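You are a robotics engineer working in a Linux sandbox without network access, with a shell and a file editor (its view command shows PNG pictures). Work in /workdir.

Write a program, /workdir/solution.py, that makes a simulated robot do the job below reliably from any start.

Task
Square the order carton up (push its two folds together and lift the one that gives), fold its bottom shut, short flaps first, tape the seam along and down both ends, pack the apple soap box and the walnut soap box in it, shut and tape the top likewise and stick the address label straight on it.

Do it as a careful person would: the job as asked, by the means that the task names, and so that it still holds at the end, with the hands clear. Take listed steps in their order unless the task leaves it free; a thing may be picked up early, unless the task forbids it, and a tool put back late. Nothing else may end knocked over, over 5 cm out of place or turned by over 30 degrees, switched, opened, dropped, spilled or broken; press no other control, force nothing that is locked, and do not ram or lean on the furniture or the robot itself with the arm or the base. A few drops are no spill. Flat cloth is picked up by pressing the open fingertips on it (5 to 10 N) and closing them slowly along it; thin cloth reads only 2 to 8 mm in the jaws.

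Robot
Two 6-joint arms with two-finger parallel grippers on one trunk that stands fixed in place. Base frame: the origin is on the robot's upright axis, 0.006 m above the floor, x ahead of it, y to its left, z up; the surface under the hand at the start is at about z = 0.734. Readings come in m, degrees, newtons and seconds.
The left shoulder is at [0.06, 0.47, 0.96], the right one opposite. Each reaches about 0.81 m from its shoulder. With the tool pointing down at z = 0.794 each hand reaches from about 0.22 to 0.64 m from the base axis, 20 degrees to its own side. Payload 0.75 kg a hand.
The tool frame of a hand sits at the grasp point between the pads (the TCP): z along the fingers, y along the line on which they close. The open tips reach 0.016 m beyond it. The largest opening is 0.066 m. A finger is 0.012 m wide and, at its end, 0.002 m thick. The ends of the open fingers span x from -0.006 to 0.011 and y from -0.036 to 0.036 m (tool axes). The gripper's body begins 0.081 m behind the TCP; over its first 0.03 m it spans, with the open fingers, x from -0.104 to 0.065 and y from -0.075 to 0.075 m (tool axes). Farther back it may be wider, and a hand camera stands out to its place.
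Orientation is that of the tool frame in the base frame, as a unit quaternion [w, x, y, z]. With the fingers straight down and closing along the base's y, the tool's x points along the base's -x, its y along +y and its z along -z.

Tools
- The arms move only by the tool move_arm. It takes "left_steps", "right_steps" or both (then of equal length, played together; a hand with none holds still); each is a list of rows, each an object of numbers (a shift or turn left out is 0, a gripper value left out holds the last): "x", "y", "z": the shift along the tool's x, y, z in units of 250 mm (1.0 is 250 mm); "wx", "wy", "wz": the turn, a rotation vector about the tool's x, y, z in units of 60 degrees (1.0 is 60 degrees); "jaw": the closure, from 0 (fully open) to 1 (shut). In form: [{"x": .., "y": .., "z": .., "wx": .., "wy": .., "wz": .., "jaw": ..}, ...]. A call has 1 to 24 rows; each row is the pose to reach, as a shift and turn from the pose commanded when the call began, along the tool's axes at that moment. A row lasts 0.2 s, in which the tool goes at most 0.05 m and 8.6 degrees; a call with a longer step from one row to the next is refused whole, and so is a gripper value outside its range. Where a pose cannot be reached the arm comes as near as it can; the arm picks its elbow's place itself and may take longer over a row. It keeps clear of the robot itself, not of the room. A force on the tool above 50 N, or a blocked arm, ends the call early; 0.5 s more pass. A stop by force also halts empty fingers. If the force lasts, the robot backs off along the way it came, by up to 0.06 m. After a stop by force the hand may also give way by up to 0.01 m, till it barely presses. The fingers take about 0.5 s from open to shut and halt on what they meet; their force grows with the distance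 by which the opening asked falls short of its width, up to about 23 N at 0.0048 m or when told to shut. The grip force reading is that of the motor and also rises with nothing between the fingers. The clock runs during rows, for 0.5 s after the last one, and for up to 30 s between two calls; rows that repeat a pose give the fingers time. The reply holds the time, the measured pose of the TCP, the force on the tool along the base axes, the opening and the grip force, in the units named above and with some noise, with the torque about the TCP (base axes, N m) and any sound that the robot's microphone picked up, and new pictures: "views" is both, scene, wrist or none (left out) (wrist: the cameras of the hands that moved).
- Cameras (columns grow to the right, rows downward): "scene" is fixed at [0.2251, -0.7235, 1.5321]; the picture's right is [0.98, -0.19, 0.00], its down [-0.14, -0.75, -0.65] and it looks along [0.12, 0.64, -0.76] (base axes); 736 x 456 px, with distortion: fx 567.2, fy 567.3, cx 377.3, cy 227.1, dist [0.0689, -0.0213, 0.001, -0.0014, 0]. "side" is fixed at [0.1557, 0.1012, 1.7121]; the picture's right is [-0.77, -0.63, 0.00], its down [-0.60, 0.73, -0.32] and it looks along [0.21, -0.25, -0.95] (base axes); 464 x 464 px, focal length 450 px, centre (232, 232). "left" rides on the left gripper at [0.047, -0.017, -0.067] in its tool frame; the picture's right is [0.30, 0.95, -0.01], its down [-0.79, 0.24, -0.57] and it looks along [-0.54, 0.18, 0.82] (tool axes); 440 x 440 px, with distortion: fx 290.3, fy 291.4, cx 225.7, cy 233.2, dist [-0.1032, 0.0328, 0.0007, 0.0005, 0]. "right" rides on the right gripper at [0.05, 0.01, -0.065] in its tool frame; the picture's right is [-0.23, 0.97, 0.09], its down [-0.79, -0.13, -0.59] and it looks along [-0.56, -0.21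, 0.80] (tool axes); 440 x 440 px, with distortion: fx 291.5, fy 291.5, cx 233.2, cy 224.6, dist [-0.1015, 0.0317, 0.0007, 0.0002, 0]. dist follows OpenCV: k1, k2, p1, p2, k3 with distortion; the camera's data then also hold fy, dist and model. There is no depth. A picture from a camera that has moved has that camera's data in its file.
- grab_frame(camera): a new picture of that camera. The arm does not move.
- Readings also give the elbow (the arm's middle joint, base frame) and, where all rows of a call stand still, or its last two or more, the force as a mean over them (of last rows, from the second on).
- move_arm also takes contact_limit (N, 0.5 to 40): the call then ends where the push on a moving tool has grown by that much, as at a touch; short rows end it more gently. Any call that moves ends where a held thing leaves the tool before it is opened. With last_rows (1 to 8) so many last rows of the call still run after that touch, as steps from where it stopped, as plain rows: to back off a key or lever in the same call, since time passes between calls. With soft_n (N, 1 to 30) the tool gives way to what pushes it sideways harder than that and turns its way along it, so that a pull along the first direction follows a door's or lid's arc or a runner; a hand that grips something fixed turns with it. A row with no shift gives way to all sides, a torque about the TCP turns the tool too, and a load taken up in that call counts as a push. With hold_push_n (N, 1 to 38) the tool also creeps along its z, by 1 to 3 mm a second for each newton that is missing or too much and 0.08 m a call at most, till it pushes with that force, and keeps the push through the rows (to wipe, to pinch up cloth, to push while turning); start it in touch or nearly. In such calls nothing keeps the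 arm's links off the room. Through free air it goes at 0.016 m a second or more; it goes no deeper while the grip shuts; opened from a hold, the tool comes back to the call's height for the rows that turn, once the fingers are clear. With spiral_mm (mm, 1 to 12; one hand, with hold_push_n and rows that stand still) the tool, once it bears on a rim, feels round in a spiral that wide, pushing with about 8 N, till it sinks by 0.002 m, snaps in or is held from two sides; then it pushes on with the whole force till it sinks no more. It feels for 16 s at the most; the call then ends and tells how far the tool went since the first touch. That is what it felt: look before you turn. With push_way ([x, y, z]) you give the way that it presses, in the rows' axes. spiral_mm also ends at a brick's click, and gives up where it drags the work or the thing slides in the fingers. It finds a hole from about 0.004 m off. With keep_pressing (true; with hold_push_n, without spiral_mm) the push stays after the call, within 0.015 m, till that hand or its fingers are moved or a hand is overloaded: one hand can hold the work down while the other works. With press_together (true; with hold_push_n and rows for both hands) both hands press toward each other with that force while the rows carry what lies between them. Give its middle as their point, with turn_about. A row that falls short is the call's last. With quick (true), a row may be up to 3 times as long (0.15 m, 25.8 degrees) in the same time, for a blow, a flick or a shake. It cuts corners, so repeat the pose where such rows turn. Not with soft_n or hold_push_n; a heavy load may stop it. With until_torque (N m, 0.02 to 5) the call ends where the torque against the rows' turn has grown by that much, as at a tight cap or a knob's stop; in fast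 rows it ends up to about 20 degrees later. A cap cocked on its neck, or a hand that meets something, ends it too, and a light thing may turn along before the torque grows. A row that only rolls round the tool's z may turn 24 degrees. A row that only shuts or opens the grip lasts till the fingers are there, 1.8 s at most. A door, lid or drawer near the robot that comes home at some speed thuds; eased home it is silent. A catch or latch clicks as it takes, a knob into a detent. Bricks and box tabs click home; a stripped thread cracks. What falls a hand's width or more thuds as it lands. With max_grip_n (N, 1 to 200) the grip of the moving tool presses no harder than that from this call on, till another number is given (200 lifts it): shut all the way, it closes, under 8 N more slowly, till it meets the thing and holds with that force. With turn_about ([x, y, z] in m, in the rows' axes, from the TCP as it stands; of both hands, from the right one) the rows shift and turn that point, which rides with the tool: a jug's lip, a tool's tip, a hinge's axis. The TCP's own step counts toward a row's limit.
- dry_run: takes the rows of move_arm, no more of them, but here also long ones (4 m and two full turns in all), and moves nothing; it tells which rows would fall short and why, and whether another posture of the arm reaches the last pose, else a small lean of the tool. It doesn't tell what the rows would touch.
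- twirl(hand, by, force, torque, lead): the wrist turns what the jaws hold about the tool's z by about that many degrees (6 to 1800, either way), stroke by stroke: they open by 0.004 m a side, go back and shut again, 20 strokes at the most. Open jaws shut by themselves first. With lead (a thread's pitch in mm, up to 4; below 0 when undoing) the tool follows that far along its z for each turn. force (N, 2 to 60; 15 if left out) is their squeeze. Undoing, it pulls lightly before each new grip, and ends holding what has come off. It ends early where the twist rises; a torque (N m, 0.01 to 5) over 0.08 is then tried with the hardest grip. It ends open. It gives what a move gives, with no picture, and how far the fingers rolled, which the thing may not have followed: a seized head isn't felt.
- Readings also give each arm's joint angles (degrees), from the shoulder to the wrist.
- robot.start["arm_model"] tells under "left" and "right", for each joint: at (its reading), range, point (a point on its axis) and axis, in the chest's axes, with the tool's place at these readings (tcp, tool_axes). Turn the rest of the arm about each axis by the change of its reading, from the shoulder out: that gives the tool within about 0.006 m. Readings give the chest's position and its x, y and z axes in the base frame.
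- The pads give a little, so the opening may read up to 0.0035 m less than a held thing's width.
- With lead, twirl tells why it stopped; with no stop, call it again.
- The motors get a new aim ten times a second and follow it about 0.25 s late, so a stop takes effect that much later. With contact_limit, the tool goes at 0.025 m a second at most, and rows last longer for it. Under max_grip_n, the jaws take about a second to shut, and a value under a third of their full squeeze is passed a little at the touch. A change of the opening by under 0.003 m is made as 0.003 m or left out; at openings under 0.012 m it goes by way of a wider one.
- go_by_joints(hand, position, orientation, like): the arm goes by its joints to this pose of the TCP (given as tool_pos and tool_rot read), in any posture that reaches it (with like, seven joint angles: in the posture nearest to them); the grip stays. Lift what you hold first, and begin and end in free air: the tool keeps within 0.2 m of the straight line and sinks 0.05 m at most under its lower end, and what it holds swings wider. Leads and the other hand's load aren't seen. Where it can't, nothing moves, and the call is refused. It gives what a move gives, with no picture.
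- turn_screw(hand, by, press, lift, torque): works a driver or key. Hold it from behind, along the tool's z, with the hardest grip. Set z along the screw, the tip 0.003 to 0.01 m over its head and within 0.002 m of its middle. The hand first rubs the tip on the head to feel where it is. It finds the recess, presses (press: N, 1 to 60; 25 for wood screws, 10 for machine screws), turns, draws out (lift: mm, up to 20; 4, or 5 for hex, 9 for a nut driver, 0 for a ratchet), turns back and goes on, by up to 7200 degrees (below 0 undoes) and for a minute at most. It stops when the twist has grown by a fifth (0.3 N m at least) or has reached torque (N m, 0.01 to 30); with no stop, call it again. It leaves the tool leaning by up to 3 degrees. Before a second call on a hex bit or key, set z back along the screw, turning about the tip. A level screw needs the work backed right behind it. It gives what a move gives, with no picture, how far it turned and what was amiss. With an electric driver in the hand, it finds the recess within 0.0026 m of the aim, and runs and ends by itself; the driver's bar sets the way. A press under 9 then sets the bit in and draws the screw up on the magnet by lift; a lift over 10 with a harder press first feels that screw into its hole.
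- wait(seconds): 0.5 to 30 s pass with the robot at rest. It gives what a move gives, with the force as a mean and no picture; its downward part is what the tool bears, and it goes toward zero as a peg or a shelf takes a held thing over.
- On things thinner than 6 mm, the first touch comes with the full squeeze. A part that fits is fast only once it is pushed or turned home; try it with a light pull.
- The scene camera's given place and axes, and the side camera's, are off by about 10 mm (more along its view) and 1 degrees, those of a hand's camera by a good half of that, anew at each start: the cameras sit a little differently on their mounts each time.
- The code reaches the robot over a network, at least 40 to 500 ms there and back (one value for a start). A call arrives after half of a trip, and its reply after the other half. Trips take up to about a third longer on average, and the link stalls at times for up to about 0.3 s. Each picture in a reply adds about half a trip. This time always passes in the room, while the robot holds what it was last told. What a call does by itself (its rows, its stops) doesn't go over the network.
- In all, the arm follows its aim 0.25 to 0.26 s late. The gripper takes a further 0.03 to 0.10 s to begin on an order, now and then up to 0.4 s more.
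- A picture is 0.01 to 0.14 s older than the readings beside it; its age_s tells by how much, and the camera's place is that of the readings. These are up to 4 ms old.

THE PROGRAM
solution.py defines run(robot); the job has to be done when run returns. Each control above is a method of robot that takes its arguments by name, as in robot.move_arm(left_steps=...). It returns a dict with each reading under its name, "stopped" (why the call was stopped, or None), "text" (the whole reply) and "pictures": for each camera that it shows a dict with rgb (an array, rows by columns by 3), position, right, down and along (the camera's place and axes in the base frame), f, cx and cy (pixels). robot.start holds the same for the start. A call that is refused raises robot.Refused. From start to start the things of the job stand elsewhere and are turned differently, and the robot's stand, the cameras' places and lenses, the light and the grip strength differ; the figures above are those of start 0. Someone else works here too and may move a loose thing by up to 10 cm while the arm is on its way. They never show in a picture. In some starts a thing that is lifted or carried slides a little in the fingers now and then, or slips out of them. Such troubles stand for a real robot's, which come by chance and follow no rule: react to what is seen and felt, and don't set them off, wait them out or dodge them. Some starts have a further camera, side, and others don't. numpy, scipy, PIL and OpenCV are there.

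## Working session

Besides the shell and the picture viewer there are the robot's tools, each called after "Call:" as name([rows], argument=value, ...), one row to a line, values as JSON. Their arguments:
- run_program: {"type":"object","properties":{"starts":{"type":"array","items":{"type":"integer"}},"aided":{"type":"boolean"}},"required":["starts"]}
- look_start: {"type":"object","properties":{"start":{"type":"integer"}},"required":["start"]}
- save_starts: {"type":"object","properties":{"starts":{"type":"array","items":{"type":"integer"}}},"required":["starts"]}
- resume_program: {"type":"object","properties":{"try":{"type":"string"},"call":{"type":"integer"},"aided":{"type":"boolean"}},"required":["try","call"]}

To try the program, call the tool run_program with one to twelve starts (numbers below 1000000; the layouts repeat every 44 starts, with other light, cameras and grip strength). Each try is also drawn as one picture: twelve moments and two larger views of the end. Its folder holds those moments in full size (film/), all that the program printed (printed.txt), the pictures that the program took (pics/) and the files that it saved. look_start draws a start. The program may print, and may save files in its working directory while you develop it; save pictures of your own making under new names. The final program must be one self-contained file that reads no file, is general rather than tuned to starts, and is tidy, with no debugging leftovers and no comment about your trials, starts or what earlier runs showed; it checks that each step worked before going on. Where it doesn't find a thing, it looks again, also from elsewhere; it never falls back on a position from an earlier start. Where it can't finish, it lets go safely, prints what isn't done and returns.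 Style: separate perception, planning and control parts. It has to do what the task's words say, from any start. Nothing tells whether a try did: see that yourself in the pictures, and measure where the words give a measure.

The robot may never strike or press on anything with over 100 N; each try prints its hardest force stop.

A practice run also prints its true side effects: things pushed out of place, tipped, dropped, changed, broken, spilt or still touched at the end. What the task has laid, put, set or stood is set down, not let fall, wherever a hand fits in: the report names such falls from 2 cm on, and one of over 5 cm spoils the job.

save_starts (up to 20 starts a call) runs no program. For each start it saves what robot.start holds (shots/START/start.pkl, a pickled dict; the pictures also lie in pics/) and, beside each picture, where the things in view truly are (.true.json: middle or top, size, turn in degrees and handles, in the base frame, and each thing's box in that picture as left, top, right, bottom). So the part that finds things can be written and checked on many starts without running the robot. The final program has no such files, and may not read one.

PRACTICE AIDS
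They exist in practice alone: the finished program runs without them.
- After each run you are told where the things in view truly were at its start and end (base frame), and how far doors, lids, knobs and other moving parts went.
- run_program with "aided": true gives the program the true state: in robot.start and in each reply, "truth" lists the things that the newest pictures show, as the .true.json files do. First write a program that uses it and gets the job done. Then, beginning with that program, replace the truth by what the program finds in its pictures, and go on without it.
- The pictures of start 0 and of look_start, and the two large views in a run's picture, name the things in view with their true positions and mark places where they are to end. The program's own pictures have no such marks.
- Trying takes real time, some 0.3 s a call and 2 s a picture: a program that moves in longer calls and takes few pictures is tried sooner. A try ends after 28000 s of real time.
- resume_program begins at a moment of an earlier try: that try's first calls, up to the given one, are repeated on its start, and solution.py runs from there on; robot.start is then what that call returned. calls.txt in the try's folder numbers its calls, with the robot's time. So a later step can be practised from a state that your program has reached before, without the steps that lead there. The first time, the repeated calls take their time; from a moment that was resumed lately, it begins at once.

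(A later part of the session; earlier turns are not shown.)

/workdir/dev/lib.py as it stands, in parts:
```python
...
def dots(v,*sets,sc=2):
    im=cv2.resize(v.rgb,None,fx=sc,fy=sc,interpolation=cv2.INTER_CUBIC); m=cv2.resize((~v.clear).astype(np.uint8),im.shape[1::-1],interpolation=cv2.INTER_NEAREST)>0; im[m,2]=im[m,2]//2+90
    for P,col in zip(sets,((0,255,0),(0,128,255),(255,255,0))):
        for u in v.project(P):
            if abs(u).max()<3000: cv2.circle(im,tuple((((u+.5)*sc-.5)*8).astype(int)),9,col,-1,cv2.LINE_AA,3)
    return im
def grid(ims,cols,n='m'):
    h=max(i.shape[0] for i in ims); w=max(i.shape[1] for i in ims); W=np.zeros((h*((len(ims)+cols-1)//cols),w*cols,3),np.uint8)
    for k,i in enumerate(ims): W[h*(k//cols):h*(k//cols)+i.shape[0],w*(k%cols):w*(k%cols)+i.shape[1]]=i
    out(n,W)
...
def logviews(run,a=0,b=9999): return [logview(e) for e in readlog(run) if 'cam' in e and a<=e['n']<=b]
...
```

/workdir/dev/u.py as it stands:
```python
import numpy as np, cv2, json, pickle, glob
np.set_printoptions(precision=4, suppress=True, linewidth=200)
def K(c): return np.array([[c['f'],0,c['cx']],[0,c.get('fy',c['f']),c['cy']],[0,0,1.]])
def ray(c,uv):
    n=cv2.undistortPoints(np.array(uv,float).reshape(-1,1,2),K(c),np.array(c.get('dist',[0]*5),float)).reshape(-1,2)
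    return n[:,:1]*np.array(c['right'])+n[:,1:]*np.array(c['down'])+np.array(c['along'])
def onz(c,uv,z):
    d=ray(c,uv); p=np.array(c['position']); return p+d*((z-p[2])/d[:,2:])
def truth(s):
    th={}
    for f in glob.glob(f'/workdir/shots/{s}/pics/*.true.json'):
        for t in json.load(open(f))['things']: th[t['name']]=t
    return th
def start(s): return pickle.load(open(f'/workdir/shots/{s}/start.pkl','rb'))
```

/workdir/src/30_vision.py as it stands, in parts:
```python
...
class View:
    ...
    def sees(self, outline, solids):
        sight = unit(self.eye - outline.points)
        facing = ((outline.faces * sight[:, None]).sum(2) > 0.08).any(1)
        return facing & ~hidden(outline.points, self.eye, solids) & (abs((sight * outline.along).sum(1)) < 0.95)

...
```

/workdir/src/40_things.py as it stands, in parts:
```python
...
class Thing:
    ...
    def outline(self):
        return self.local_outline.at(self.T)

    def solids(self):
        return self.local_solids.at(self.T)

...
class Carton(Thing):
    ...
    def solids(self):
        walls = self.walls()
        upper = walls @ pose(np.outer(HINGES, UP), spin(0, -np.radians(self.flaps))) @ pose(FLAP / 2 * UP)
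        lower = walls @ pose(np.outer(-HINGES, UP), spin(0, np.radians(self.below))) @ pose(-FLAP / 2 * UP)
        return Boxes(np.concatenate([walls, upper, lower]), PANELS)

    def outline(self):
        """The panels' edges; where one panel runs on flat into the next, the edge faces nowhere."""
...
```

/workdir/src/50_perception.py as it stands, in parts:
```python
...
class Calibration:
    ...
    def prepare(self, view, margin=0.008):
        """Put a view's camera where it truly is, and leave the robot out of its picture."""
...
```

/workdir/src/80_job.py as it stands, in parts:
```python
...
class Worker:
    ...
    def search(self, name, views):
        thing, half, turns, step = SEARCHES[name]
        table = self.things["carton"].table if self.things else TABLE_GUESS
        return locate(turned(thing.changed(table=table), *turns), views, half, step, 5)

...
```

View /workdir/pics/m.png

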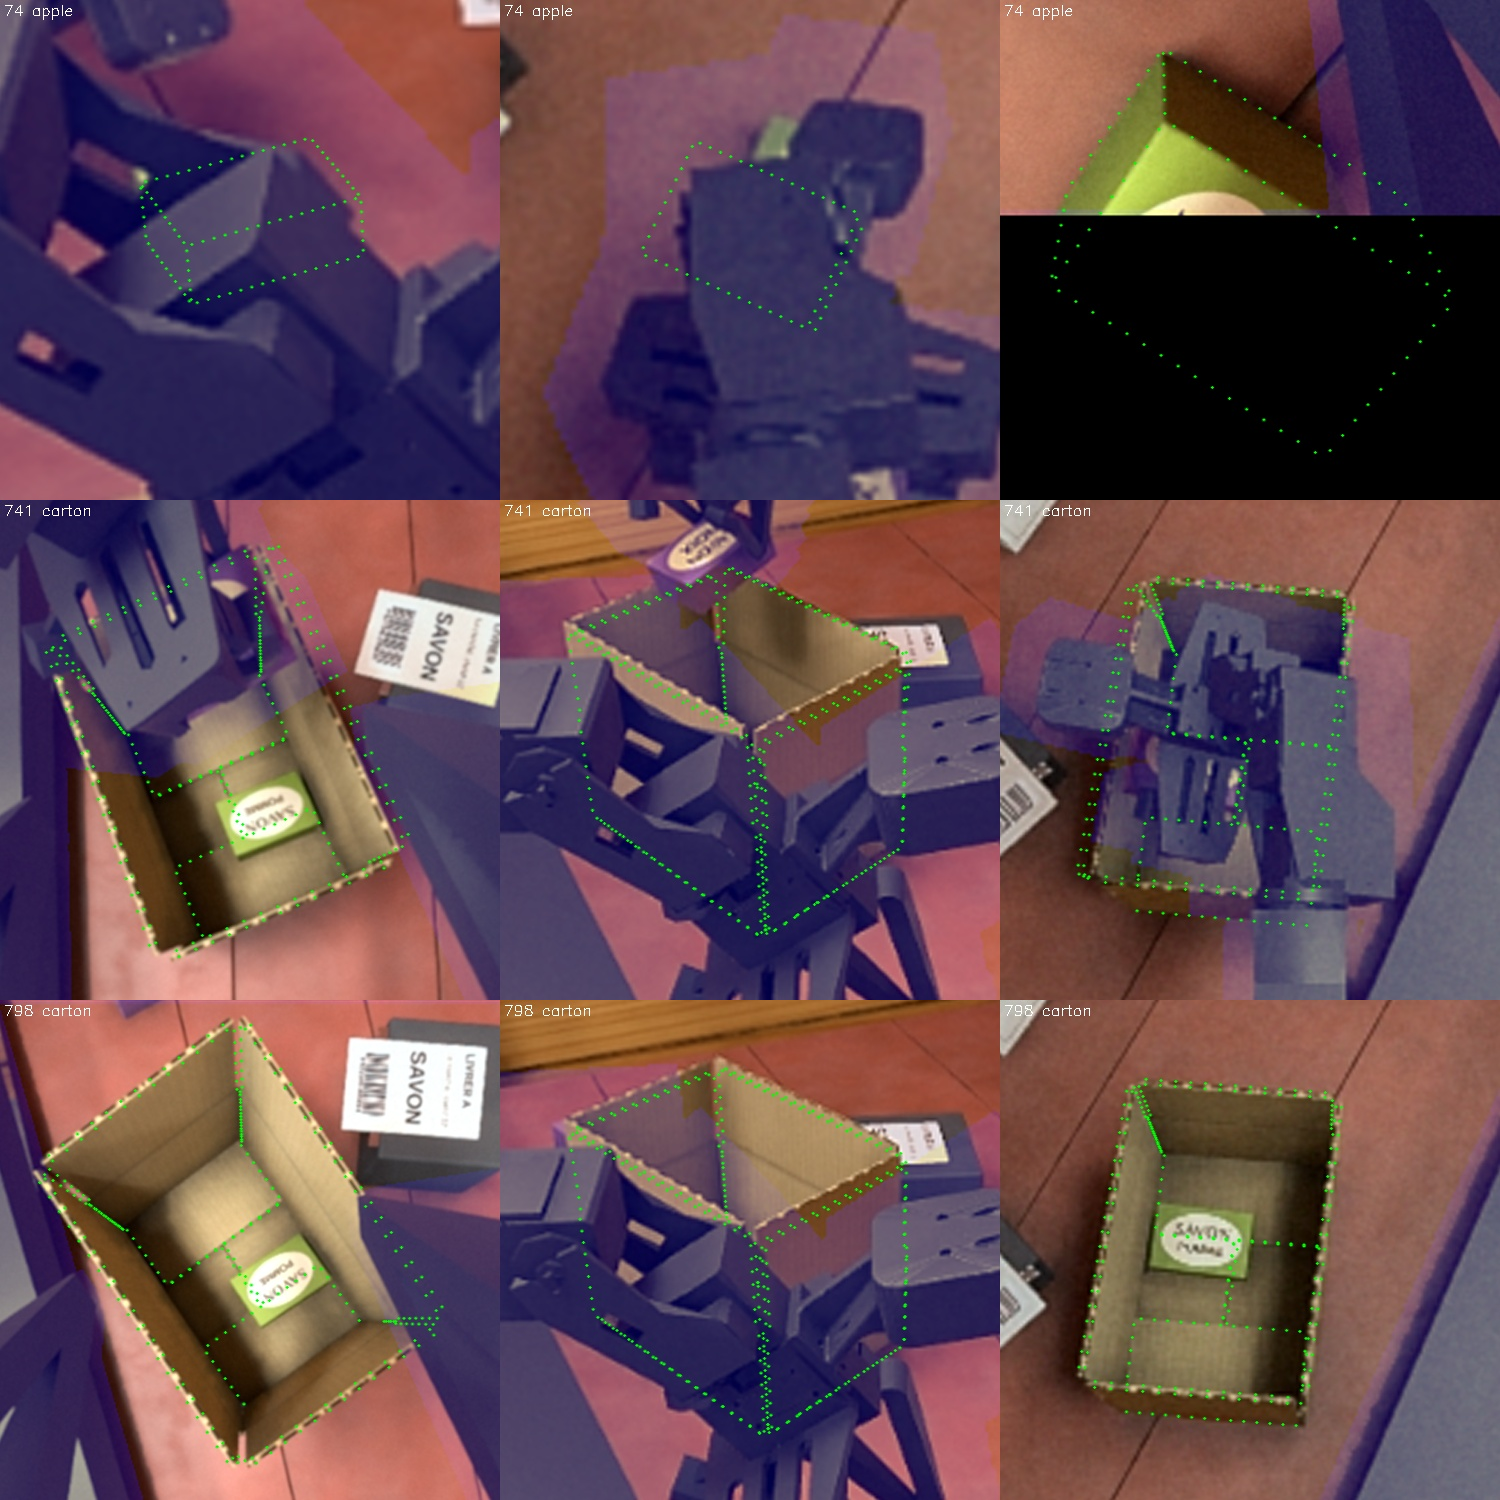

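```bash
cd /workdir
python - <<'EOF'
import glob,re,numpy as np
for f in sorted(glob.glob('/workdir/runs/1[0-2]*_start*/dbg.txt')):
    sc=[];sd=[];first=None
    for l in open(f):
        if ' see ' in l and 'agr' in l:
            a=eval(re.search(r'agr (\[.*?\]) res',l).group(1))
            if first is None: first=a[:2]
            if 'see gun' in l or 'see feeder' in l:
                if a[0][1]>50: sc.append(a[0][0])
    if first and len(sc)>3: print(f.split('/')[3], first, 'scene median', np.median(sc).round(2), len(sc))
EOF
```

```text
100_start104 [(0.73, 168), (0.86, 246)] scene median 0.69 11
100_start105 [(0.87, 255), (0.9, 256)] scene median 0.73 5
100_start107 [(0.88, 222), (0.93, 255)] scene median 0.55 5
100_start108 [(0.81, 258), (0.97, 146)] scene median 0.69 14
100_start109 [(0.88, 184), (0.86, 202)] scene median 0.78 12
100_start110 [(0.92, 300), (0.9, 262)] scene median 0.79 4
100_start89 [(0.82, 246), (0.85, 210)] scene median 0.8 12
100_start99 [(0.82, 260), (0.9, 262)] scene median 0.67 5
104_start108 [(0.8, 260), (0.97, 144)] scene median 0.71 11
104_start111 [(0.84, 308), (0.94, 256)] scene median 0.73 11
104_start112 [(0.81, 243), (0.89, 263)] scene median 0.74 4
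104_start113 [(0.81, 280), (0.91, 262)] scene median 0.75 5
104_start114 [(0.87, 179), (0.92, 255)] scene median 0.69 10
104_start115 [(0.86, 305), (0.86, 167)] scene median 0.77 10
104_start117 [(0.79, 253), (0.91, 286)] scene median 0.69 9
104_start118 [(0.78, 229), (0.87, 225)] scene median 0.77 7
107_start116 [(0.82, 246), (0.91, 241)] scene median 0.8 13
107_start119 [(0.88, 304), (0.88, 210)] scene median 0.77 11
107_start121 [(0.85, 112), (0.84, 186)] scene median 0.71 7
107_start122 [(0.92, 292), (0.91, 210)] scene median 0.76 11
107_start123 [(0.91, 114), (0.96, 152)] scene median 0.75 7
107_start124 [(0.86, 302), (0.86, 239)] scene median 0.73 13
107_start125 [(0.9, 303), (0.89, 263)] scene median 0.73 14
107_start126 [(0.89, 306), (0.91, 205)] scene median 0.74 12
107_start127 [(0.83, 300), (0.91, 173)] scene median 0.67 5
110_start132 [(0.81, 179), (0.87, 226)] scene median 0.76 6
110_start133 [(0.91, 246), (0.93, 255)] scene median 0.76 7
110_start144 [(0.89, 232), (0.84, 263)] scene median 0.67 5
110_start158 [(0.91, 307), (0.9, 263)] scene median 0.74 11
110_start161 [(0.81, 253), (0.85, 263)] scene median 0.73 9
110_start163 [(0.84, 303), (0.88, 210)] scene median 0.8 10
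110_start164 [(0.88, 222), (0.93, 198)] scene median 0.75 7
110_start170 [(0.91, 193), (0.92, 262)] scene median 0.76 5
110_start171 [(0.8, 244), (0.9, 209)] scene median 0.72 5
117_start104 [(0.73, 168), (0.86, 246)] scene median 0.72 11
117_start109 [(0.88, 184), (0.86, 202)] scene median 0.76 12
117_start119 [(0.88, 304), (0.88, 210)] scene median 0.77 11
117_start4023 [(0.82, 249), (0.84, 263)] scene median 0.75 9
117_start84 [(0.81, 253), (0.91, 263)] scene median 0.75 4
117_start85 [(0.9, 237), (0.92, 205)] scene median 0.77 10
117_start86 [(0.73, 191), (0.91, 247)] scene median 0.08 25
117_start87 [(0.91, 301), (0.9, 262)] scene median 0.7 14
118_start1100 [(0.79, 159), (0.89, 262)] scene median 0.74 6
118_start1101 [(0.88, 253), (0.91, 256)] scene median 0.75 7
118_start1102 [(0.91, 262), (0.92, 187)] scene median 0.74 7
118_start1103 [(0.87, 308), (0.89, 210)] scene median 0.78 10
118_start1105 [(0.81, 89), (0.92, 289)] scene median 0.68 8
118_start1107 [(0.82, 155), (0.9, 193)] scene median 0.83 5
118_start1108 [(0.85, 253), (0.88, 211)] scene median 0.82 5
118_start1109 [(0.83, 259), (0.97, 145)] scene median 0.68 7
126_start2211 [(0.87, 306), (0.94, 211)] scene median 0.76 11
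126_start2212 [(0.84, 164), (0.9, 263)] scene median 0.73 7
126_start2220 [(0.71, 70), (0.9, 158)] scene median 0.33 19
126_start2221 [(0.75, 90), (0.88, 222)] scene median 0.66 5
126_start2222 [(0.89, 231), (0.93, 233)] scene median 0.72 5
126_start2223 [(0.83, 180), (0.89, 263)] scene median 0.65 4
126_start2224 [(0.94, 191), (0.91, 308)] scene median 0.76 14
126_start2225 [(0.87, 306), (0.93, 308)] scene median 0.71 7
```

```bash
cd /workdir && cat dev/p.sh; cat dev/lib.py 2>/dev/null | head -120
```

```text
#!/bin/bash
cd /workdir/dev && python -c "from lib import *; exec(sys.stdin.read())"
import os; os.environ["OMP_NUM_THREADS"]=os.environ["OPENBLAS_NUM_THREADS"]="1"
import sys,glob; sys.path.insert(0,'/workdir/dev')
import pickle,json,time
from u import truth,start
for f in sorted(glob.glob(os.environ.get('SRC','/workdir/src')+'/*.py')): exec(compile(open(f).read(),f,'exec'))
np.set_printoptions(precision=4, suppress=True, linewidth=220)
def out(n,im): cv2.imwrite('/workdir/pics/'+n+'.png',im[:,:,::-1])
def mkview(cam,pic,rd): return View(cam,pic,{h:np.radians(np.delete(rd[h+'_joint angles'],2)) for h in HANDS},{h:rd[h+'_finger_gap'] for h in HANDS})
def dots(v,*sets,sc=2):
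    im=cv2.resize(v.rgb,None,fx=sc,fy=sc,interpolation=cv2.INTER_CUBIC); m=cv2.resize((~v.clear).astype(np.uint8),im.shape[1::-1],interpolation=cv2.INTER_NEAREST)>0; im[m,2]=im[m,2]//2+90
    for P,col in zip(sets,((0,255,0),(0,128,255),(255,255,0))):
        for u in v.project(P):
            if abs(u).max()<3000: cv2.circle(im,tuple((((u+.5)*sc-.5)*8).astype(int)),9,col,-1,cv2.LINE_AA,3)
    return im
def grid(ims,cols,n='m'):
    h=max(i.shape[0] for i in ims); w=max(i.shape[1] for i in ims); W=np.zeros((h*((len(ims)+cols-1)//cols),w*cols,3),np.uint8)
    for k,i in enumerate(ims): W[h*(k//cols):h*(k//cols)+i.shape[0],w*(k%cols):w*(k%cols)+i.shape[1]]=i
    out(n,W)
def readlog(run):
    L=[]
    with open(glob.glob(f'/workdir/runs/{run}*/log.pkl')[0] if '_' not in str(run) else f'/workdir/runs/{run}/log.pkl','rb') as f:
        while True:
            try: L.append(pickle.load(f))
            except EOFError: return L
def logview(e,x=None):
    cal=Calibration(e['cams']); cal.seats=e.get('seats') or cal.seats; cal.adopt(e['cal'] if x is None else x); v=mkview(e['cam'],dict(e['pic'],rgb=cv2.imdecode(e['pic']['rgb'],1)),e['read']); v.n=e['n']
    v.truth={t['name'].replace('order carton ',''):t for t in e['truth'] or []}; v.cal=cal; v.things={}; v.force=e['force']
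    for n,(c,d) in e['things'].items(): t=v.things[n]=object.__new__(globals()[c]); vars(t).update(d)
    return cal.prepare(v)
def logviews(run,a=0,b=9999): return [logview(e) for e in readlog(run) if 'cam' in e and a<=e['n']<=b]
def over(v,*things,size=400,pad=25):
    im=v.rgb.copy(); im[~v.clear,2]=im[~v.clear,2]//2+70; P=np.vstack([t.outline().points[v.sees(t.outline(),t.solids())] for t in things]); u=v.project(P)
    lo,hi=np.clip(u.min(0)-pad,0,v.size-60).astype(int),np.clip(u.max(0)+pad,60,v.size).astype(int); sc=size/(hi-lo).max()
    im=cv2.warpAffine(im,np.array([[sc,0,-sc*lo[0]],[0,sc,-sc*lo[1]]]),(size,size),flags=cv2.INTER_CUBIC)
    for p in (u-lo)*sc:
        if abs(p).max()<3000: cv2.circle(im,tuple((p*8).astype(int)),7,(0,255,0),-1,cv2.LINE_AA,3)
    return im
import types; sys.modules['sol']=sys.modules[__name__]
exec(open('/workdir/dev/why.py').read())
def D(*a): print(*a)
def loadck(p): return pickle.load(open(glob.glob('/workdir/runs/'+p.replace('/','*/ck_')+'.pkl')[0],'rb'))[2]
def state(s,k=None):
    import mock,__main__; __main__.MJob=mock.MJob
    return pickle.load(open(f'/tmp/mock_{s}_{k}.pkl' if k else f'/tmp/fail_{s}.pkl','rb'))
def truegun(t,guess):
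    from scipy.optimize import least_squares
    H=np.array([-.0935,-.0173,0.]); c=np.array(t['centre']); h=np.array(t['handles'][0])
    def res(r):
        R=guess[:3,:3]@Rotation.from_rotvec(r).as_matrix()
        return np.r_[(c+R@H-h)*1e3/.4,(np.degrees(np.arccos(R[2,2]))-t.get('tilt',0))/.3,np.hypot(*R[:2,0])*wrap(azimuth(R[:,0])-t['yaw'])/.3,r]
    R=guess[:3,:3]@Rotation.from_rotvec(least_squares(res,np.zeros(3)).x).as_matrix()
    return pose(c-R@[0,0,.029],R)
```

```bash
cd /workdir && cut -c1-200 runs/117_start86/dbg.txt | head -30; dev/p.sh <<'EOF'
ims=[]
for run in ('126_start2220','117_start86'):
    V=logviews(run,0,75)
    print([(v.n,v.name) for v in V])
    last=V[-1]
    for v in [v for v in V if v.name=='scene'][:2]:
        last.cal.prepare(v)
        ims.append(dots(v,*[t.outline().points[v.sees(t.outline(),t.solids())] for n,t in last.things.items() if n in('carton','gun','feeder')],sc=1))
grid(ims,2)
EOF
```

```text
0 0s ===== 0 find the things
45 111s   see carton {'x': 0.481, 'y': -0.125, 'yaw': -104.9, 'table': 0.728} agr [(0.73, 191), (0.91, 247), (0.86, 169), (0.86, 228), (0.85, 214), (0.88, 285), (0.81, 239), (0.86, 185), (0.84, 191), 
58 152s   see leaflet {'x': 0.713, 'y': -0.361, 'yaw': -95.7, 'table': 0.728} agr [(0.44, 116), (0.6, 112), (0.0, 0), (0.0, 0), (0.75, 26)] res 0.59
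58 152s   see feeder {'x': 0.455, 'y': 0.128, 'yaw': -86.2, 'table': 0.728} agr [(0.58, 172), (0.83, 142), (0.86, 83), (0.87, 112), (0.0, 0)] res 0.93 err [-4.  1. -3.] -0.2
58 152s   see gun {'x': 0.458, 'y': -0.551, 'yaw': 10.4, 'table': 0.728} agr [(0.08, 68), (0.07, 166), (0.0, 0), (0.0, 0), (0.12, 139)] res 0.39 err [89. 18. -3.] -31.6
58 152s   see apple {'x': 0.306, 'y': -0.003, 'yaw': 71.6, 'table': 0.728} agr [(0.58, 18), (0.86, 68), (0.78, 62), (0.86, 68), (0.0, 0)] res 0.61 err [-4.  0. -3.] -0.4
58 152s   see walnut {'x': 0.325, 'y': 0.143, 'yaw': 20.3, 'table': 0.728} agr [(0.72, 96), (0.73, 62), (0.58, 90), (0.64, 70), (0.0, 0)] res 0.63 err [-6. -1. -3.] 0.3
68 181s   see gun {'x': 0.457, 'y': -0.551, 'yaw': 9.8, 'table': 0.728} agr [(0.09, 68), (0.07, 167), (0.0, 0), (0.0, 0), (0.11, 139), (0.0, 0), (0.0, 0), (0.08, 144)] res 0.31 err [88. 18. -3.] -32.2
78 207s   see gun {'x': 0.457, 'y': -0.551, 'yaw': 10.3, 'table': 0.728} agr [(0.08, 68), (0.07, 166), (0.0, 0), (0.0, 0), (0.12, 139), (0.0, 0), (0.0, 0), (0.09, 144), (0.0, 0), (0.0, 0), (0.1, 144)]
78 207s TROUBLE Trouble('not to be found: gun') ['survey']
80 207s   >>  
81 229s CK 0r1
119 318s   see carton {'x': 0.48, 'y': -0.125, 'yaw': -105.0, 'table': 0.731} agr [(0.73, 203), (0.91, 247), (0.83, 191), (0.83, 229), (0.91, 176), (0.82, 247), (0.85, 295), (0.86, 233), (0.83, 311), 
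131 355s   see leaflet {'x': 0.715, 'y': -0.361, 'yaw': -97.2, 'table': 0.731} agr [(0.44, 114), (0.53, 112), (0.0, 0), (0.0, 0), (0.72, 22)] res 0.62
131 355s   see feeder {'x': 0.454, 'y': 0.129, 'yaw': -86.2, 'table': 0.731} agr [(0.78, 172), (0.75, 142), (0.78, 120), (0.8, 124), (0.0, 0)] res 0.91 err [-5.  2.  0.] -0.2
131 355s   see gun {'x': 0.457, 'y': -0.55, 'yaw': 11.0, 'table': 0.731} agr [(0.05, 66), (0.08, 165), (0.0, 0), (0.0, 0), (0.12, 132)] res 0.45 err [88. 19. -0.] -31.0
131 355s   see apple {'x': 0.305, 'y': -0.002, 'yaw': 72.0, 'table': 0.731} agr [(0.77, 16), (0.84, 68), (0.8, 14), (0.89, 58), (0.0, 0)] res 0.70 err [-5.  1. -0.] -0.0
131 355s   see walnut {'x': 0.326, 'y': 0.146, 'yaw': 20.1, 'table': 0.731} agr [(0.74, 96), (0.8, 62), (0.69, 90), (0.69, 74), (0.0, 0)] res 0.66 err [-5.  2. -0.] 0.1
141 386s   see gun {'x': 0.456, 'y': -0.551, 'yaw': 11.1, 'table': 0.731} agr [(0.05, 66), (0.07, 163), (0.0, 0), (0.0, 0), (0.11, 132), (0.0, 0), (0.0, 0), (0.11, 122)] res 0.36 err [87. 18. -0.] -30
151 416s   see gun {'x': 0.457, 'y': -0.55, 'yaw': 11.2, 'table': 0.731} agr [(0.05, 66), (0.07, 165), (0.0, 0), (0.0, 0), (0.12, 132), (0.0, 0), (0.0, 0), (0.11, 122), (0.0, 0), (0.0, 0), (0.09, 137)
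151 416s TROUBLE Trouble('not to be found: gun') ['survey']
153 416s   >>   ('order ca', [0.485, -0.126, 0.732], -105.0, 0)
154 440s CK 0r2
161 454s ! short [np.float64(0.11199917894748011)]
195 541s   see carton {'x': 0.48, 'y': -0.125, 'yaw': -105.0, 'table': 0.73} agr [(0.73, 198), (0.91, 247), (0.7, 242), (0.82, 209), (0.85, 284), (0.83, 311), (0.8, 241), (0.71, 219), (0.85, 168), (0.
207 577s   see leaflet {'x': 0.71, 'y': -0.359, 'yaw': -95.2, 'table': 0.73} agr [(0.6, 115), (0.71, 112), (0.0, 0), (0.85, 12), (0.86, 39)] res 0.60
207 577s   see feeder {'x': 0.455, 'y': 0.129, 'yaw': -86.0, 'table': 0.73} agr [(0.74, 172), (0.76, 143), (0.84, 149), (0.8, 128), (0.0, 0)] res 0.93 err [-4.  2. -0.] -0.0
207 577s   see gun {'x': 0.457, 'y': -0.551, 'yaw': 10.9, 'table': 0.73} agr [(0.05, 66), (0.08, 168), (0.0, 0), (0.0, 0), (0.1, 147)] res 0.42 err [88. 18. -1.] -31.1
207 577s   see apple {'x': 0.306, 'y': -0.002, 'yaw': 71.7, 'table': 0.73} agr [(0.84, 17), (0.85, 68), (0.0, 0), (0.75, 89), (0.0, 0)] res 0.66 err [-4.  1. -1.] -0.3
207 577s   see walnut {'x': 0.326, 'y': 0.145, 'yaw': 20.1, 'table': 0.73} agr [(0.78, 96), (0.84, 62), (0.67, 92), (0.6, 59), (0.0, 0)] res 0.67 err [-5.  1. -1.] 0.1
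[(7, 'scene'), (8, 'side'), (11, 'left'), (14, 'left'), (16, 'left'), (18, 'left'), (20, 'left'), (22, 'left'), (24, 'left'), (30, 'right'), (32, 'right'), (35, 'right'), (38, 'right'), (40, 'right'), (42, 'right'), (44, 'right'), (47, 'scene'), (48, 'side'), (50, 'left'), (52, 'left'), (56, 'right'), (61, 'left'), (63, 'left'), (68, 'right'), (72, 'scene'), (73, 'side'), (74, 'left')]
[(7, 'scene'), (8, 'side'), (11, 'left'), (13, 'left'), (15, 'left'), (18, 'left'), (20, 'left'), (22, 'left'), (24, 'left'), (30, 'right'), (32, 'right'), (34, 'right'), (37, 'right'), (39, 'right'), (41, 'right'), (43, 'right'), (46, 'scene'), (47, 'side'), (49, 'left'), (51, 'left'), (56, 'right'), (60, 'left'), (62, 'left'), (66, 'right'), (70, 'left'), (72, 'left')]
```

View /workdir/pics/m.png

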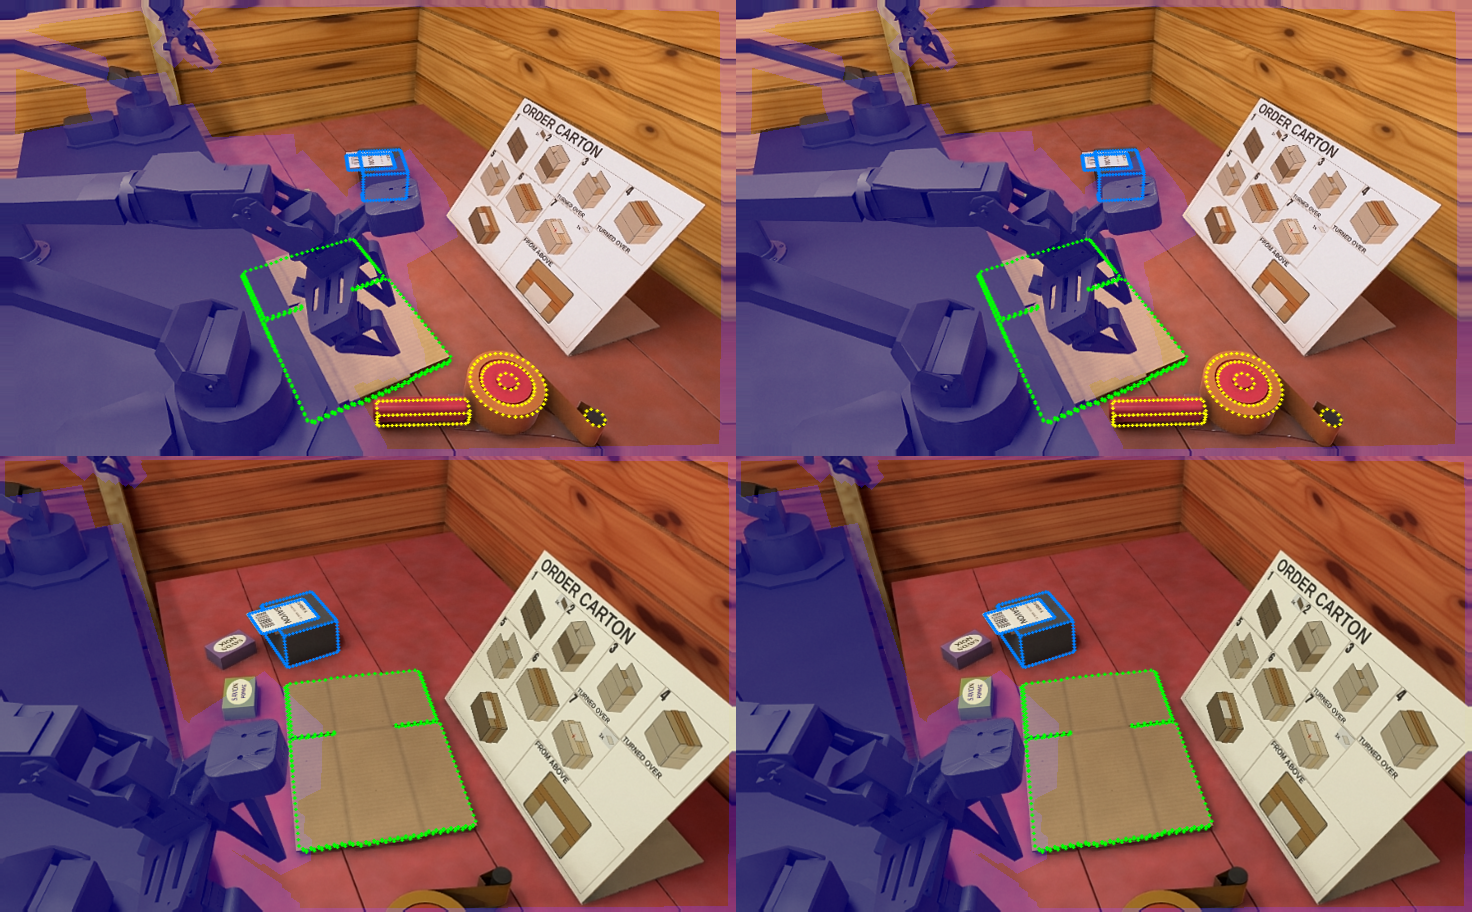

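```bash
cd /workdir && ls shots | wc -l; cat dev/u.py | head -20; sed -n 1,200p src/20_robot.py
```

```text
60
import numpy as np, cv2, json, pickle, glob
np.set_printoptions(precision=4, suppress=True, linewidth=200)
def K(c): return np.array([[c['f'],0,c['cx']],[0,c.get('fy',c['f']),c['cy']],[0,0,1.]])
def ray(c,uv):
    n=cv2.undistortPoints(np.array(uv,float).reshape(-1,1,2),K(c),np.array(c.get('dist',[0]*5),float)).reshape(-1,2)
    return n[:,:1]*np.array(c['right'])+n[:,1:]*np.array(c['down'])+np.array(c['along'])
def onz(c,uv,z):
    d=ray(c,uv); p=np.array(c['position']); return p+d*((z-p[2])/d[:,2:])
def truth(s):
    th={}
    for f in glob.glob(f'/workdir/shots/{s}/pics/*.true.json'):
        for t in json.load(open(f))['things']: th[t['name']]=t
    return th
def start(s): return pickle.load(open(f'/workdir/shots/{s}/start.pkl','rb'))


# ======================================================================================
# The robot's model
# ======================================================================================

HANDS = ("left", "right")
OTHER = {"left": "right", "right": "left"}
LIMITS = np.radians([[-175, 175], [-104, 70], [2, 178], [-175, 175], [-105, 126], [-175, 175]])
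STIFFNESS = np.array([68.0, 220, 200, 30, 50, 6])  # N m / rad
FLEX = 0.15  # the joints give by so much more than their readings show
UPPER_ARM, FOREARM, HAND_LENGTH = np.array([0.06, 0, 0.3]), 0.3, 0.2
TIP = 0.0145  # how far the fingertips reach beyond the TCP
OPEN = 0.066

LINK_BOXES = (Boxes.spanning((-0.02, 0.02, -0.045, 0.045, 0.08, 0.31), (0, 0.085, -0.055, 0.055, 0.275, 0.325)),
              Boxes.spanning((-0.022, 0.022, -0.05, 0.05, -0.02, 0.07), (-0.022, 0.022, -0.022, 0.022, 0.07, 0.2)),
              Boxes.spanning((-0.038, 0.02, -0.032, 0.032, -0.1, 0.018)),
              Boxes.spanning((-0.038, 0.02, -0.026, 0.026, 0, 0.07)))
HAND_BOXES = Boxes.spanning((-0.037, 0.017, -0.018, 0.018, -0.145, -0.1),  # motor
                            (-0.017, 0.024, -0.075, 0.075, -0.107, -0.081),  # rail
                            (-0.114, -0.062, -0.022, 0.022, -0.145, -0.1),  # block on the back
                            (-0.07, -0.03, -0.015, 0.015, -0.143, -0.12),  # its bracket
                            (0.024, 0.065, -0.028, 0.028, -0.09, -0.055))  # camera
FINGER_BOXES = Boxes.spanning((-0.03, 0.03, 0.01, 0.036, -0.081, -0.04), (-0.023, 0.023, 0.006, 0.025, -0.04, -0.022),
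                              (-0.016, 0.016, 0.003, 0.016, -0.022, -0.004), (-0.009, 0.009, 0, 0.006, -0.004, TIP))
STAND = Boxes.spanning((-0.3, 0.195, -0.58, 0.58, 0.795, 0.835), (-0.3, -0.17, -0.05, 0.05, 0.83, 1.7),
                       (-0.05, 0.14, 0.405, 0.535, 0.83, 0.95), (-0.05, 0.14, -0.535, -0.405, 0.83, 0.95))


def finger_boxes(gap, tips=True):
    finger = FINGER_BOXES[:4 if tips else 2].at(pose(np.multiply.outer(gap, Y / 2)))
    return finger + finger.at(np.diag([-1.0, -1, 1, 1]))


def finger_wedges(gap):
    """The corners of a snug hull round each finger, in the tool's frame."""
    return np.array([[(x * wide + 0.0015, s * (gap / 2 + y), z) for wide, ys, z in
                      ((0.0055, (-0.002, 0.005), TIP + 0.003), (0.036, (0.005, 0.04), -0.055)) for x in (-1, 1) for y in ys]
                     for s in (-1, 1)])


class Arm:
    """Kinematics of one arm in terms of its joint readings, corrected by what calibration has found."""

    def __init__(self, hand):
        self.hand, self.sign = hand, 1 if hand == "right" else -1
        self.shoulder = np.array([0.06, -0.47 * self.sign, 0.96])
        self.base, self.offsets = pose(self.shoulder), np.zeros(6)

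    def links(self, q):
        """Frames of upper arm, forearm, rolled forearm, wrist and tool for joint readings q (..., 6)."""
        q = q + self.offsets
        waist = spin(2, self.sign * q[..., 0])
        upper, fore = waist @ spin(1, q[..., 1]), waist @ spin(1, q[..., 1] + q[..., 2])
        elbow = upper @ UPPER_ARM
        wrist = elbow + FOREARM * fore[..., 2]
        rolled = fore @ spin(2, self.sign * q[..., 3])
        bent = rolled @ spin(1, q[..., 4])
        tool = bent @ spin(2, self.sign * q[..., 5])
        places = np.stack([0 * elbow, elbow, wrist, wrist, wrist + HAND_LENGTH * tool[..., 2]], -2)
        return self.base @ pose(places, np.stack([upper, fore, rolled, bent, tool], -3))

    def forward(self, q):
        return self.links(q)[..., 4, :, :]

    def backward(self, T, flipped=False):
        """Joint readings for tool poses T (..., 4, 4), with the wrist bent one way or the other; NaN out of reach."""
        T = inverse(self.base) @ T
        s, g, R = self.sign, -1 if flipped else 1, T[..., :3, :3]
        d = T[..., :3, 3] - HAND_LENGTH * R[..., 2]
        waist, out, upper = np.arctan2(d[..., 1], d[..., 0]), np.hypot(d[..., 0], d[..., 1]), np.linalg.norm(UPPER_ARM)
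        c = (out ** 2 + d[..., 2] ** 2 - upper ** 2 - FOREARM ** 2) / (2 * upper * FOREARM)
        elbow = np.arccos(np.where(abs(c) <= 1, c, np.nan))
        slope = np.arctan2(out, d[..., 2]) - np.arctan2(FOREARM * np.sin(elbow), upper + FOREARM * c)
        shoulder = slope - np.arctan2(UPPER_ARM[0], UPPER_ARM[2])
        M = np.swapaxes(spin(2, waist) @ spin(1, slope + elbow), -1, -2) @ R
        wrist = (s * np.arctan2(g * M[..., 1, 2], g * M[..., 0, 2]), g * np.arccos(np.clip(M[..., 2, 2], -1, 1)),
                 s * np.arctan2(g * M[..., 2, 1], -g * M[..., 2, 0]))
        return np.stack([s * waist, shoulder, slope + elbow - shoulder, *wrist], -1) - self.offsets

    def give(self, q, force, at=(0, 0, TIP)):
        """How far the soft joints give under a force (base axes) on a point of the tool."""
        F = self.links(q)
        point = F[..., 4, :3, :] @ [*at, 1]
        directions = np.stack([np.broadcast_to(self.sign * UP, point.shape), F[..., 0, :3, 1], F[..., 0, :3, 1],
                               self.sign * F[..., 1, :3, 2], F[..., 2, :3, 1], self.sign * F[..., 4, :3, 2]], -2)
        levers = point[..., None, :] - F[..., :3, 3][..., [0, 0, 1, 2, 2, 2], :]
        return (np.cross(levers, np.asarray(force, float)[..., None, :]) * directions).sum(-1) / STIFFNESS

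    def lag(self, q, sense):
        """How far the joints come to rest from their command, when they last moved in this sense (-1 to 1)."""
        out = (self.links(q)[[1, 2, 4], :3, 3] - self.shoulder) @ heading(self.sign * np.degrees(q[0]))
        shoulder, elbow = out @ [8.4, 9.3, 3.5], out @ [-12.8, 9.3, 3.5]  # moments of the arm's weight
        friction = np.array([0.15, 0.25 + 0.07 * abs(shoulder), 0.2 + 0.08 * abs(elbow), 0.4, 0.3, 0.3])
        return np.radians([0, 0.16 * shoulder, 0.085 * elbow, 0, 0, 0] - sense * friction)

    def boxes(self, q, gap, tips=True, load=Boxes()):
        """The arm as boxes; load is what it carries, in the tool's frame."""
        F = self.links(q)
        boxes = (HAND_BOXES + finger_boxes(gap, tips) + load).at(F[..., 4, :, :])
        for i, link in enumerate(LINK_BOXES):
            boxes = boxes + link.at(F[..., i, :, :])
        return boxes
```

```bash
cd /workdir && cat src/60_planning.py
```

```text
# ======================================================================================
# Planning: motions, the choice among them, and ways through free air
# ======================================================================================

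JOINT_COST = np.array([1.0, 1.0, 1.0, 0.6, 0.7, 0.6])
ROOM_WALLS = Boxes.spanning((0.82, 1, -1.2, 1, 0.5, 2), (-0.5, 1, 0.6, 0.8, 0.5, 2))


def joint_distance(q, other):
    return np.linalg.norm((q - other) * JOINT_COST, axis=-1)


def headroom(q):
    """How many degrees the joints are from their limits and the arm from full stretch."""
    room = np.minimum((q - LIMITS[:, 0]).min(-1), (LIMITS[:, 1] - q).min(-1))
    return np.nan_to_num(np.minimum(np.degrees(room), np.degrees(q[..., 2]) - 24), nan=-99)


class Motion:
    """What one hand or both are to do, as a series of keys in one or more phases.

    A key holds, for each hand, its pose T, its opening and the force with which it pushes; the pace at which the key
    is approached (step and turn for a row, least number of rows); and work, the thing that is handled, as boxes.
    """

    def __init__(self, hands, T, gap, work=Boxes(), force=0.0, cost=0.0):
        self.hands = (hands,) if isinstance(hands, str) else tuple(hands)
        self.keys, self.phase, self.cost, self.breadth = [], 0, cost, 0.0
        self.q, self.make, self.choice, self.grip, self.load, self.around = None, None, None, None, {}, Boxes()
        self.to(T, gap, force, work)

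    def to(self, T=None, gap=None, force=None, work=None, step=0.02, turn=6, rows=1, carry=False):
        """Go on to a further key; what is left out stays as it was. With carry, the work moves with the first hand."""
        count, last = len(self.hands), self.keys[-1] if self.keys else None
        T = last.T if T is None else np.reshape(T, (count, 4, 4))
        gap = last.gap if gap is None else np.broadcast_to(gap, count)
        force = last.force if force is None else np.broadcast_to(force, (count, 3))
        work = last.work if work is None else work
        way = steps(last.T, T, 0.04, 20) if last else [T]
        for part, poses in zip(np.arange(1, len(way) + 1) / len(way), way):
            self.keys.append(SimpleNamespace(
                T=poses, gap=gap, force=force if part == 1 else last.force + part * (force - last.force), phase=self.phase,
                work=work.at(poses[0] @ inverse(last.T[0])) if carry else work, step=step, turn=turn, rows=rows))
        return self

    def by(self, shift, **how):
        return self.to(shifted(self.keys[-1].T, shift), **how)

    def then(self):
        """Begin the next phase."""
        self.phase += 1
        return self

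    def end_of(self, phase):
        """A motion that goes straight to where this phase ends."""
        other = copy.copy(self)
        other.keys = [key for key in self.keys if key.phase == phase][-1:]
        return other

    def series(self, name):
        return np.array([getattr(key, name) for key in self.keys])

    def gaps(self):
        """The openings, which are no narrower than what is held."""
        return np.maximum(self.series("gap"), self.breadth)

    def work(self):
        return Boxes(np.array([key.work.T for key in self.keys]), self.keys[0].work.half)


def alternatives(make, *things, **choices):
    """The motions that make gives for these things, for every combination of the choices."""
    for values in product(*choices.values()):
        choice = dict(zip(choices, values))
        motion = make(*things, **choice)
        if motion:
            motion.make, motion.choice = make, choice
            yield motion


def only(choice):
    """A choice that has been made, in the form of choices."""
    return {name: [value] for name, value in choice.items()}


def path_over(nodes, free):
    """A free path from the first posture to the second by way of the others, whose links are checked only when needed."""
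    def line(i, j):
        return np.linspace(nodes[i], nodes[j], int(np.degrees(np.linalg.norm(nodes[j] - nodes[i])) / 3) + 2)

    @lru_cache(None)
    def linked(i, j):
        return free(line(i, j)).all()

    cost = (((nodes[:, None] - nodes) * JOINT_COST) ** 2).sum(2) + 0.01
    for _ in range(150):
        onward, way = shortest_path(cost, "D", indices=1, return_predecessors=True)[1], [0]
        if onward[0] < 0:
            break
        while way[-1] != 1 and linked(way[-1], onward[way[-1]]):
            way.append(onward[way[-1]])
        if way[-1] == 1:
            path, i = [nodes[:1]], 0
            while i != 1:
                j = next(j for j in way[::-1] if linked(i, j))
                path, i = path + [line(i, j)[1:]], j
            return np.vstack(path)
        cost[way[-1], onward[way[-1]]] = cost[onward[way[-1]], way[-1]] = np.inf
    return None


class Planner:
    """Chooses among motions, and finds ways to them, that keep the arms clear of the room, the things and each other."""

    def __init__(self, arms, things):
        self.arms, self.things = arms, things
        self.random = np.random.default_rng(0)
        self.table_edge = None

    def on_table(self, points):
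        """How far all the points lie inside the table's edge."""
        return apply(inverse(self.table_edge), points)[..., 0].min()

    def furniture(self, without=()):
        return sum((thing.solids() for name, thing in self.things.items() if name not in without), STAND + ROOM_WALLS)

    def obstacles(self, moving, without=()):
        table = Boxes.spanning((0, 1, -1.2, 1, 0.5, self.things["carton"].table))
        return sum((self.arms.boxes(hand) for hand in HANDS if hand not in (*moving, *without)), self.furniture(without) + table)

    def postures(self, motion):
        """Choose how each wrist is bent. Gives the cost of that, which is infinite where the arm can't follow."""
        T, total = motion.series("T"), 0.0
        motion.q = []
        for k, hand in enumerate(motion.hands):
            both = [self.arms.models[hand].backward(T[:, k], flipped) for flipped in (False, True)]
            costs = [np.inf, np.inf]
            for flipped, q in enumerate(both):
                room, jump = headroom(q).min(), abs(np.diff(q, axis=0)).max(initial=0)
                if room > 3 and jump < 0.9:
                    travel = joint_distance(q[0], self.arms.goal[hand])
                    failures = sum(joint_distance(q, at).min() < 0.3 for arm, at in self.arms.stuck if arm == hand)
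                    costs[flipped] = 0.05 * max(15 - room, 0) + max(jump - 0.5, 0) + 0.15 * travel + failures
            flipped = int(costs[1] < costs[0])
            motion.q.append(both[flipped])
            total += min(costs)
        return total

    def tightness(self, motion, obstacles, furniture, margin):
        """The cost of the narrow places on a motion, which is infinite where it would hit something."""
        gaps, count = motion.gaps(), len(motion.hands)
        work, load = motion.work(), {**self.arms.load, **motion.load}
        whole, bodies = ([self.arms.models[hand].boxes(motion.q[k], gaps[:, k], tips, load[hand] if tips or not len(work.half) else Boxes())
                          for k, hand in enumerate(motion.hands)] for tips in (True, False))
        room = min(min(bodies[k].clearance(obstacles).min(), whole[k].clearance(furniture + motion.around).min()) for k in range(count))
        if count == 2 and room > margin:
            room = min(room, whole[0].clearance(whole[1]).min() - 0.005)
        if room < margin:
            return np.inf
        near = min(body.clearance(work, 0.02).min() for body in bodies)
        swept = work.clearance(furniture, 0.03)
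        if near < 0 or swept.min() < min(0.008, swept[0] - 0.002):
            return np.inf
        return 40 * max(margin + 0.025 - room, 0) + 60 * max(0.012 - near, 0) + 40 * (0.03 - swept.min())

    def feasible(self, motions, without=(), margin=0.005, only_better=False):
        """The motions that can be done, with their costs completed; the things named don't count as obstacles."""
        obstacles = {hands: self.obstacles(hands, without) for hands in (HANDS[:1], HANDS[1:], HANDS)}
        furniture, best = self.furniture(without), np.inf
        for motion in sorted(motions, key=lambda motion: motion.cost):
            if motion.cost < best:
                motion.cost += self.postures(motion)
            if motion.cost < best:
                motion.cost += self.tightness(motion, obstacles[motion.hands], furniture, margin)
            if motion.cost < best:
                best = motion.cost if only_better else best
                yield motion

    def options(self, name, thing, make, **choices):
        """The alternatives of a motion. Where each hand has its styles, only the best of either hand are paired."""
        if isinstance(choices.get("styles", [{}])[0], dict):
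            yield from alternatives(make, thing, **choices)
            return
        styles = choices.pop("styles")
        for values in product(*choices.values()):
            choice, best = {key: [value] for key, value in zip(choices, values)}, []
            for hand in HANDS:
                alone = alternatives(make, thing, styles=[{hand: style} for style in styles] * all(best), **choice)
                best.append([motion.choice["styles"] for motion in sorted(self.feasible(alone, (name, *HANDS)), key=lambda m: m.cost)[:4]])
            yield from alternatives(make, thing, styles=[{**left, **right} for left, right in product(*best)], **choice)

    def best(self, motions, without=(), margin=0.005):
        return min(self.feasible(motions, without, margin, only_better=True), key=lambda motion: motion.cost, default=None)

    def best_on(self, name, thing, margin=0.005, **skill):
        """The best motion on a thing, if there is one, given that a hand that isn't needed is out of the way."""
        return self.best(self.options(name, thing, **skill), (name, *HANDS), margin)

    def choose(self, purpose, motions, without=(), margin=0.005):
        motion = self.best(motions, without, margin)
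        if not motion:
            raise Trouble("no way to " + purpose)
        return motion

    def swept(self, motion, work=True):
        """The space that arms and work take up, key by key."""
        arms = zip(motion.hands, motion.q, motion.gaps().T)
        return sum((self.arms.models[hand].boxes(q, gap, load=motion.load.get(hand, Boxes())) for hand, q, gap in arms),
                   motion.work() if work else Boxes())

    def given(self, **things):
        """A planner for which these things are there, or are so."""
        other = copy.copy(self)
        other.things = dict(self.things, **things)
        return other

    def without(self, *names):
        other = copy.copy(self)
        other.things = {name: thing for name, thing in self.things.items() if name not in names}
        return other

    def keeping_clear(self, zone):
        """A planner that also avoids a swept space."""
        boxes = Boxes(zone.T.reshape(-1, 4, 4), np.tile(zone.half, (len(zone.T), 1)))
        return self.given(zone=Thing(0, 0, 0, 0).changed(local_solids=boxes))

    def route(self, hand, goal, gaps):
        """A path in joint space, and the room along it; halfway, the jaws go from the first opening to the second.

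        It is straight if that is free, or else leads over a random road map, with less margin if need be. From a narrow
        place at either end it has to gain room at a steady rate.
        """
        model, obstacles = self.arms.models[hand], self.obstacles([hand])
        ends = np.array([self.arms.goal[hand], goal])

        def room(q):
            away = joint_distance(q[:, None], ends)
            gap = np.where(away.min(1) < 0.25, gaps[away.argmin(1)], gaps.max())
            return model.boxes(q, gap, load=self.arms.load[hand]).clearance(obstacles)

        def free(q):
            return room(q) >= np.minimum(margin, (room_at_ends - 0.003 + gain * joint_distance(q[:, None], ends)).min(1))

        room_at_ends = room(ends)
        for count, margin, gain in ((0, 0.035, 0.07), (200, 0.035, 0.07), (500, 0.025, 0.04), (800, 0.015, 0.015)):
            along = np.clip(self.random.uniform(-0.5, 1.5, (count, 1)) + self.random.normal(0, 0.2, (count, 6)), 0, 1)
            aside = self.random.normal([0, -0.6, -0.1, 0, 0, 0], [0.5, 0.3, 0.35, 0.4, 0.5, 0.3], (count, 6)) * (0.8 + count / 700)
            lifts = pose(self.random.normal(UP, 0.5, (count // 6, 3)) * self.random.uniform(0.02, 0.3, (count // 6, 1)))
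            nodes = np.vstack([ends[0] + (goal - ends[0]) * along + self.random.uniform(0, 1, (count, 1)) * aside,
                               *(model.backward(lifts @ model.forward(q), q[4] < -model.offsets[4]) for q in ends)])
            nodes = np.vstack([ends, nodes[headroom(nodes) > 4]])
            path = path_over(nodes[free(nodes)], free)
            if path is not None:
                return path, room(path)
        raise Trouble(f"no free way for the {hand} arm")

    def retreat(self, hand):
        """A short, straight motion that gains the hand as much room as it can."""
        T, model = self.arms.target(hand), self.arms.models[hand]
        ways = unit([-T[:3, 2], *product((-1, 0, 1), (-1, 0, 1), (0.2, 1, 3))])
        q = model.backward(shifted(T, np.multiply.outer((0.01, 0.03, 0.06), ways)), self.arms.flipped(hand))
        room = model.boxes(np.nan_to_num(q), self.arms.opening(hand), load=self.arms.load[hand]).clearance(self.obstacles([hand]))
        gains = np.where(headroom(q) > 0, room, -1).sum(0) + 0.005 * ways[:, 2]
        return self.arms.here(hand).by(0.06 * ways[gains.argmax()], step=0.008)

    def viewpoints(self, hand, mount, target, distances, slant=0.5, count=150, way=-UP):
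        """Poses from which the hand's camera looks at the target, past its fingers and roughly this way."""
        for _ in range(count):
            sight = unit(self.random.normal(0, slant, 3) * [1, 1, 0] + way)
            camera = pose(target - sight * self.random.uniform(*distances), axes(sight, heading(self.random.uniform(0, 360))))
            yield Motion(hand, camera @ pose(R=spin(0, -0.15)) @ inverse(mount), OPEN, cost=0.6 * np.linalg.norm(sight - way) / slant)
```

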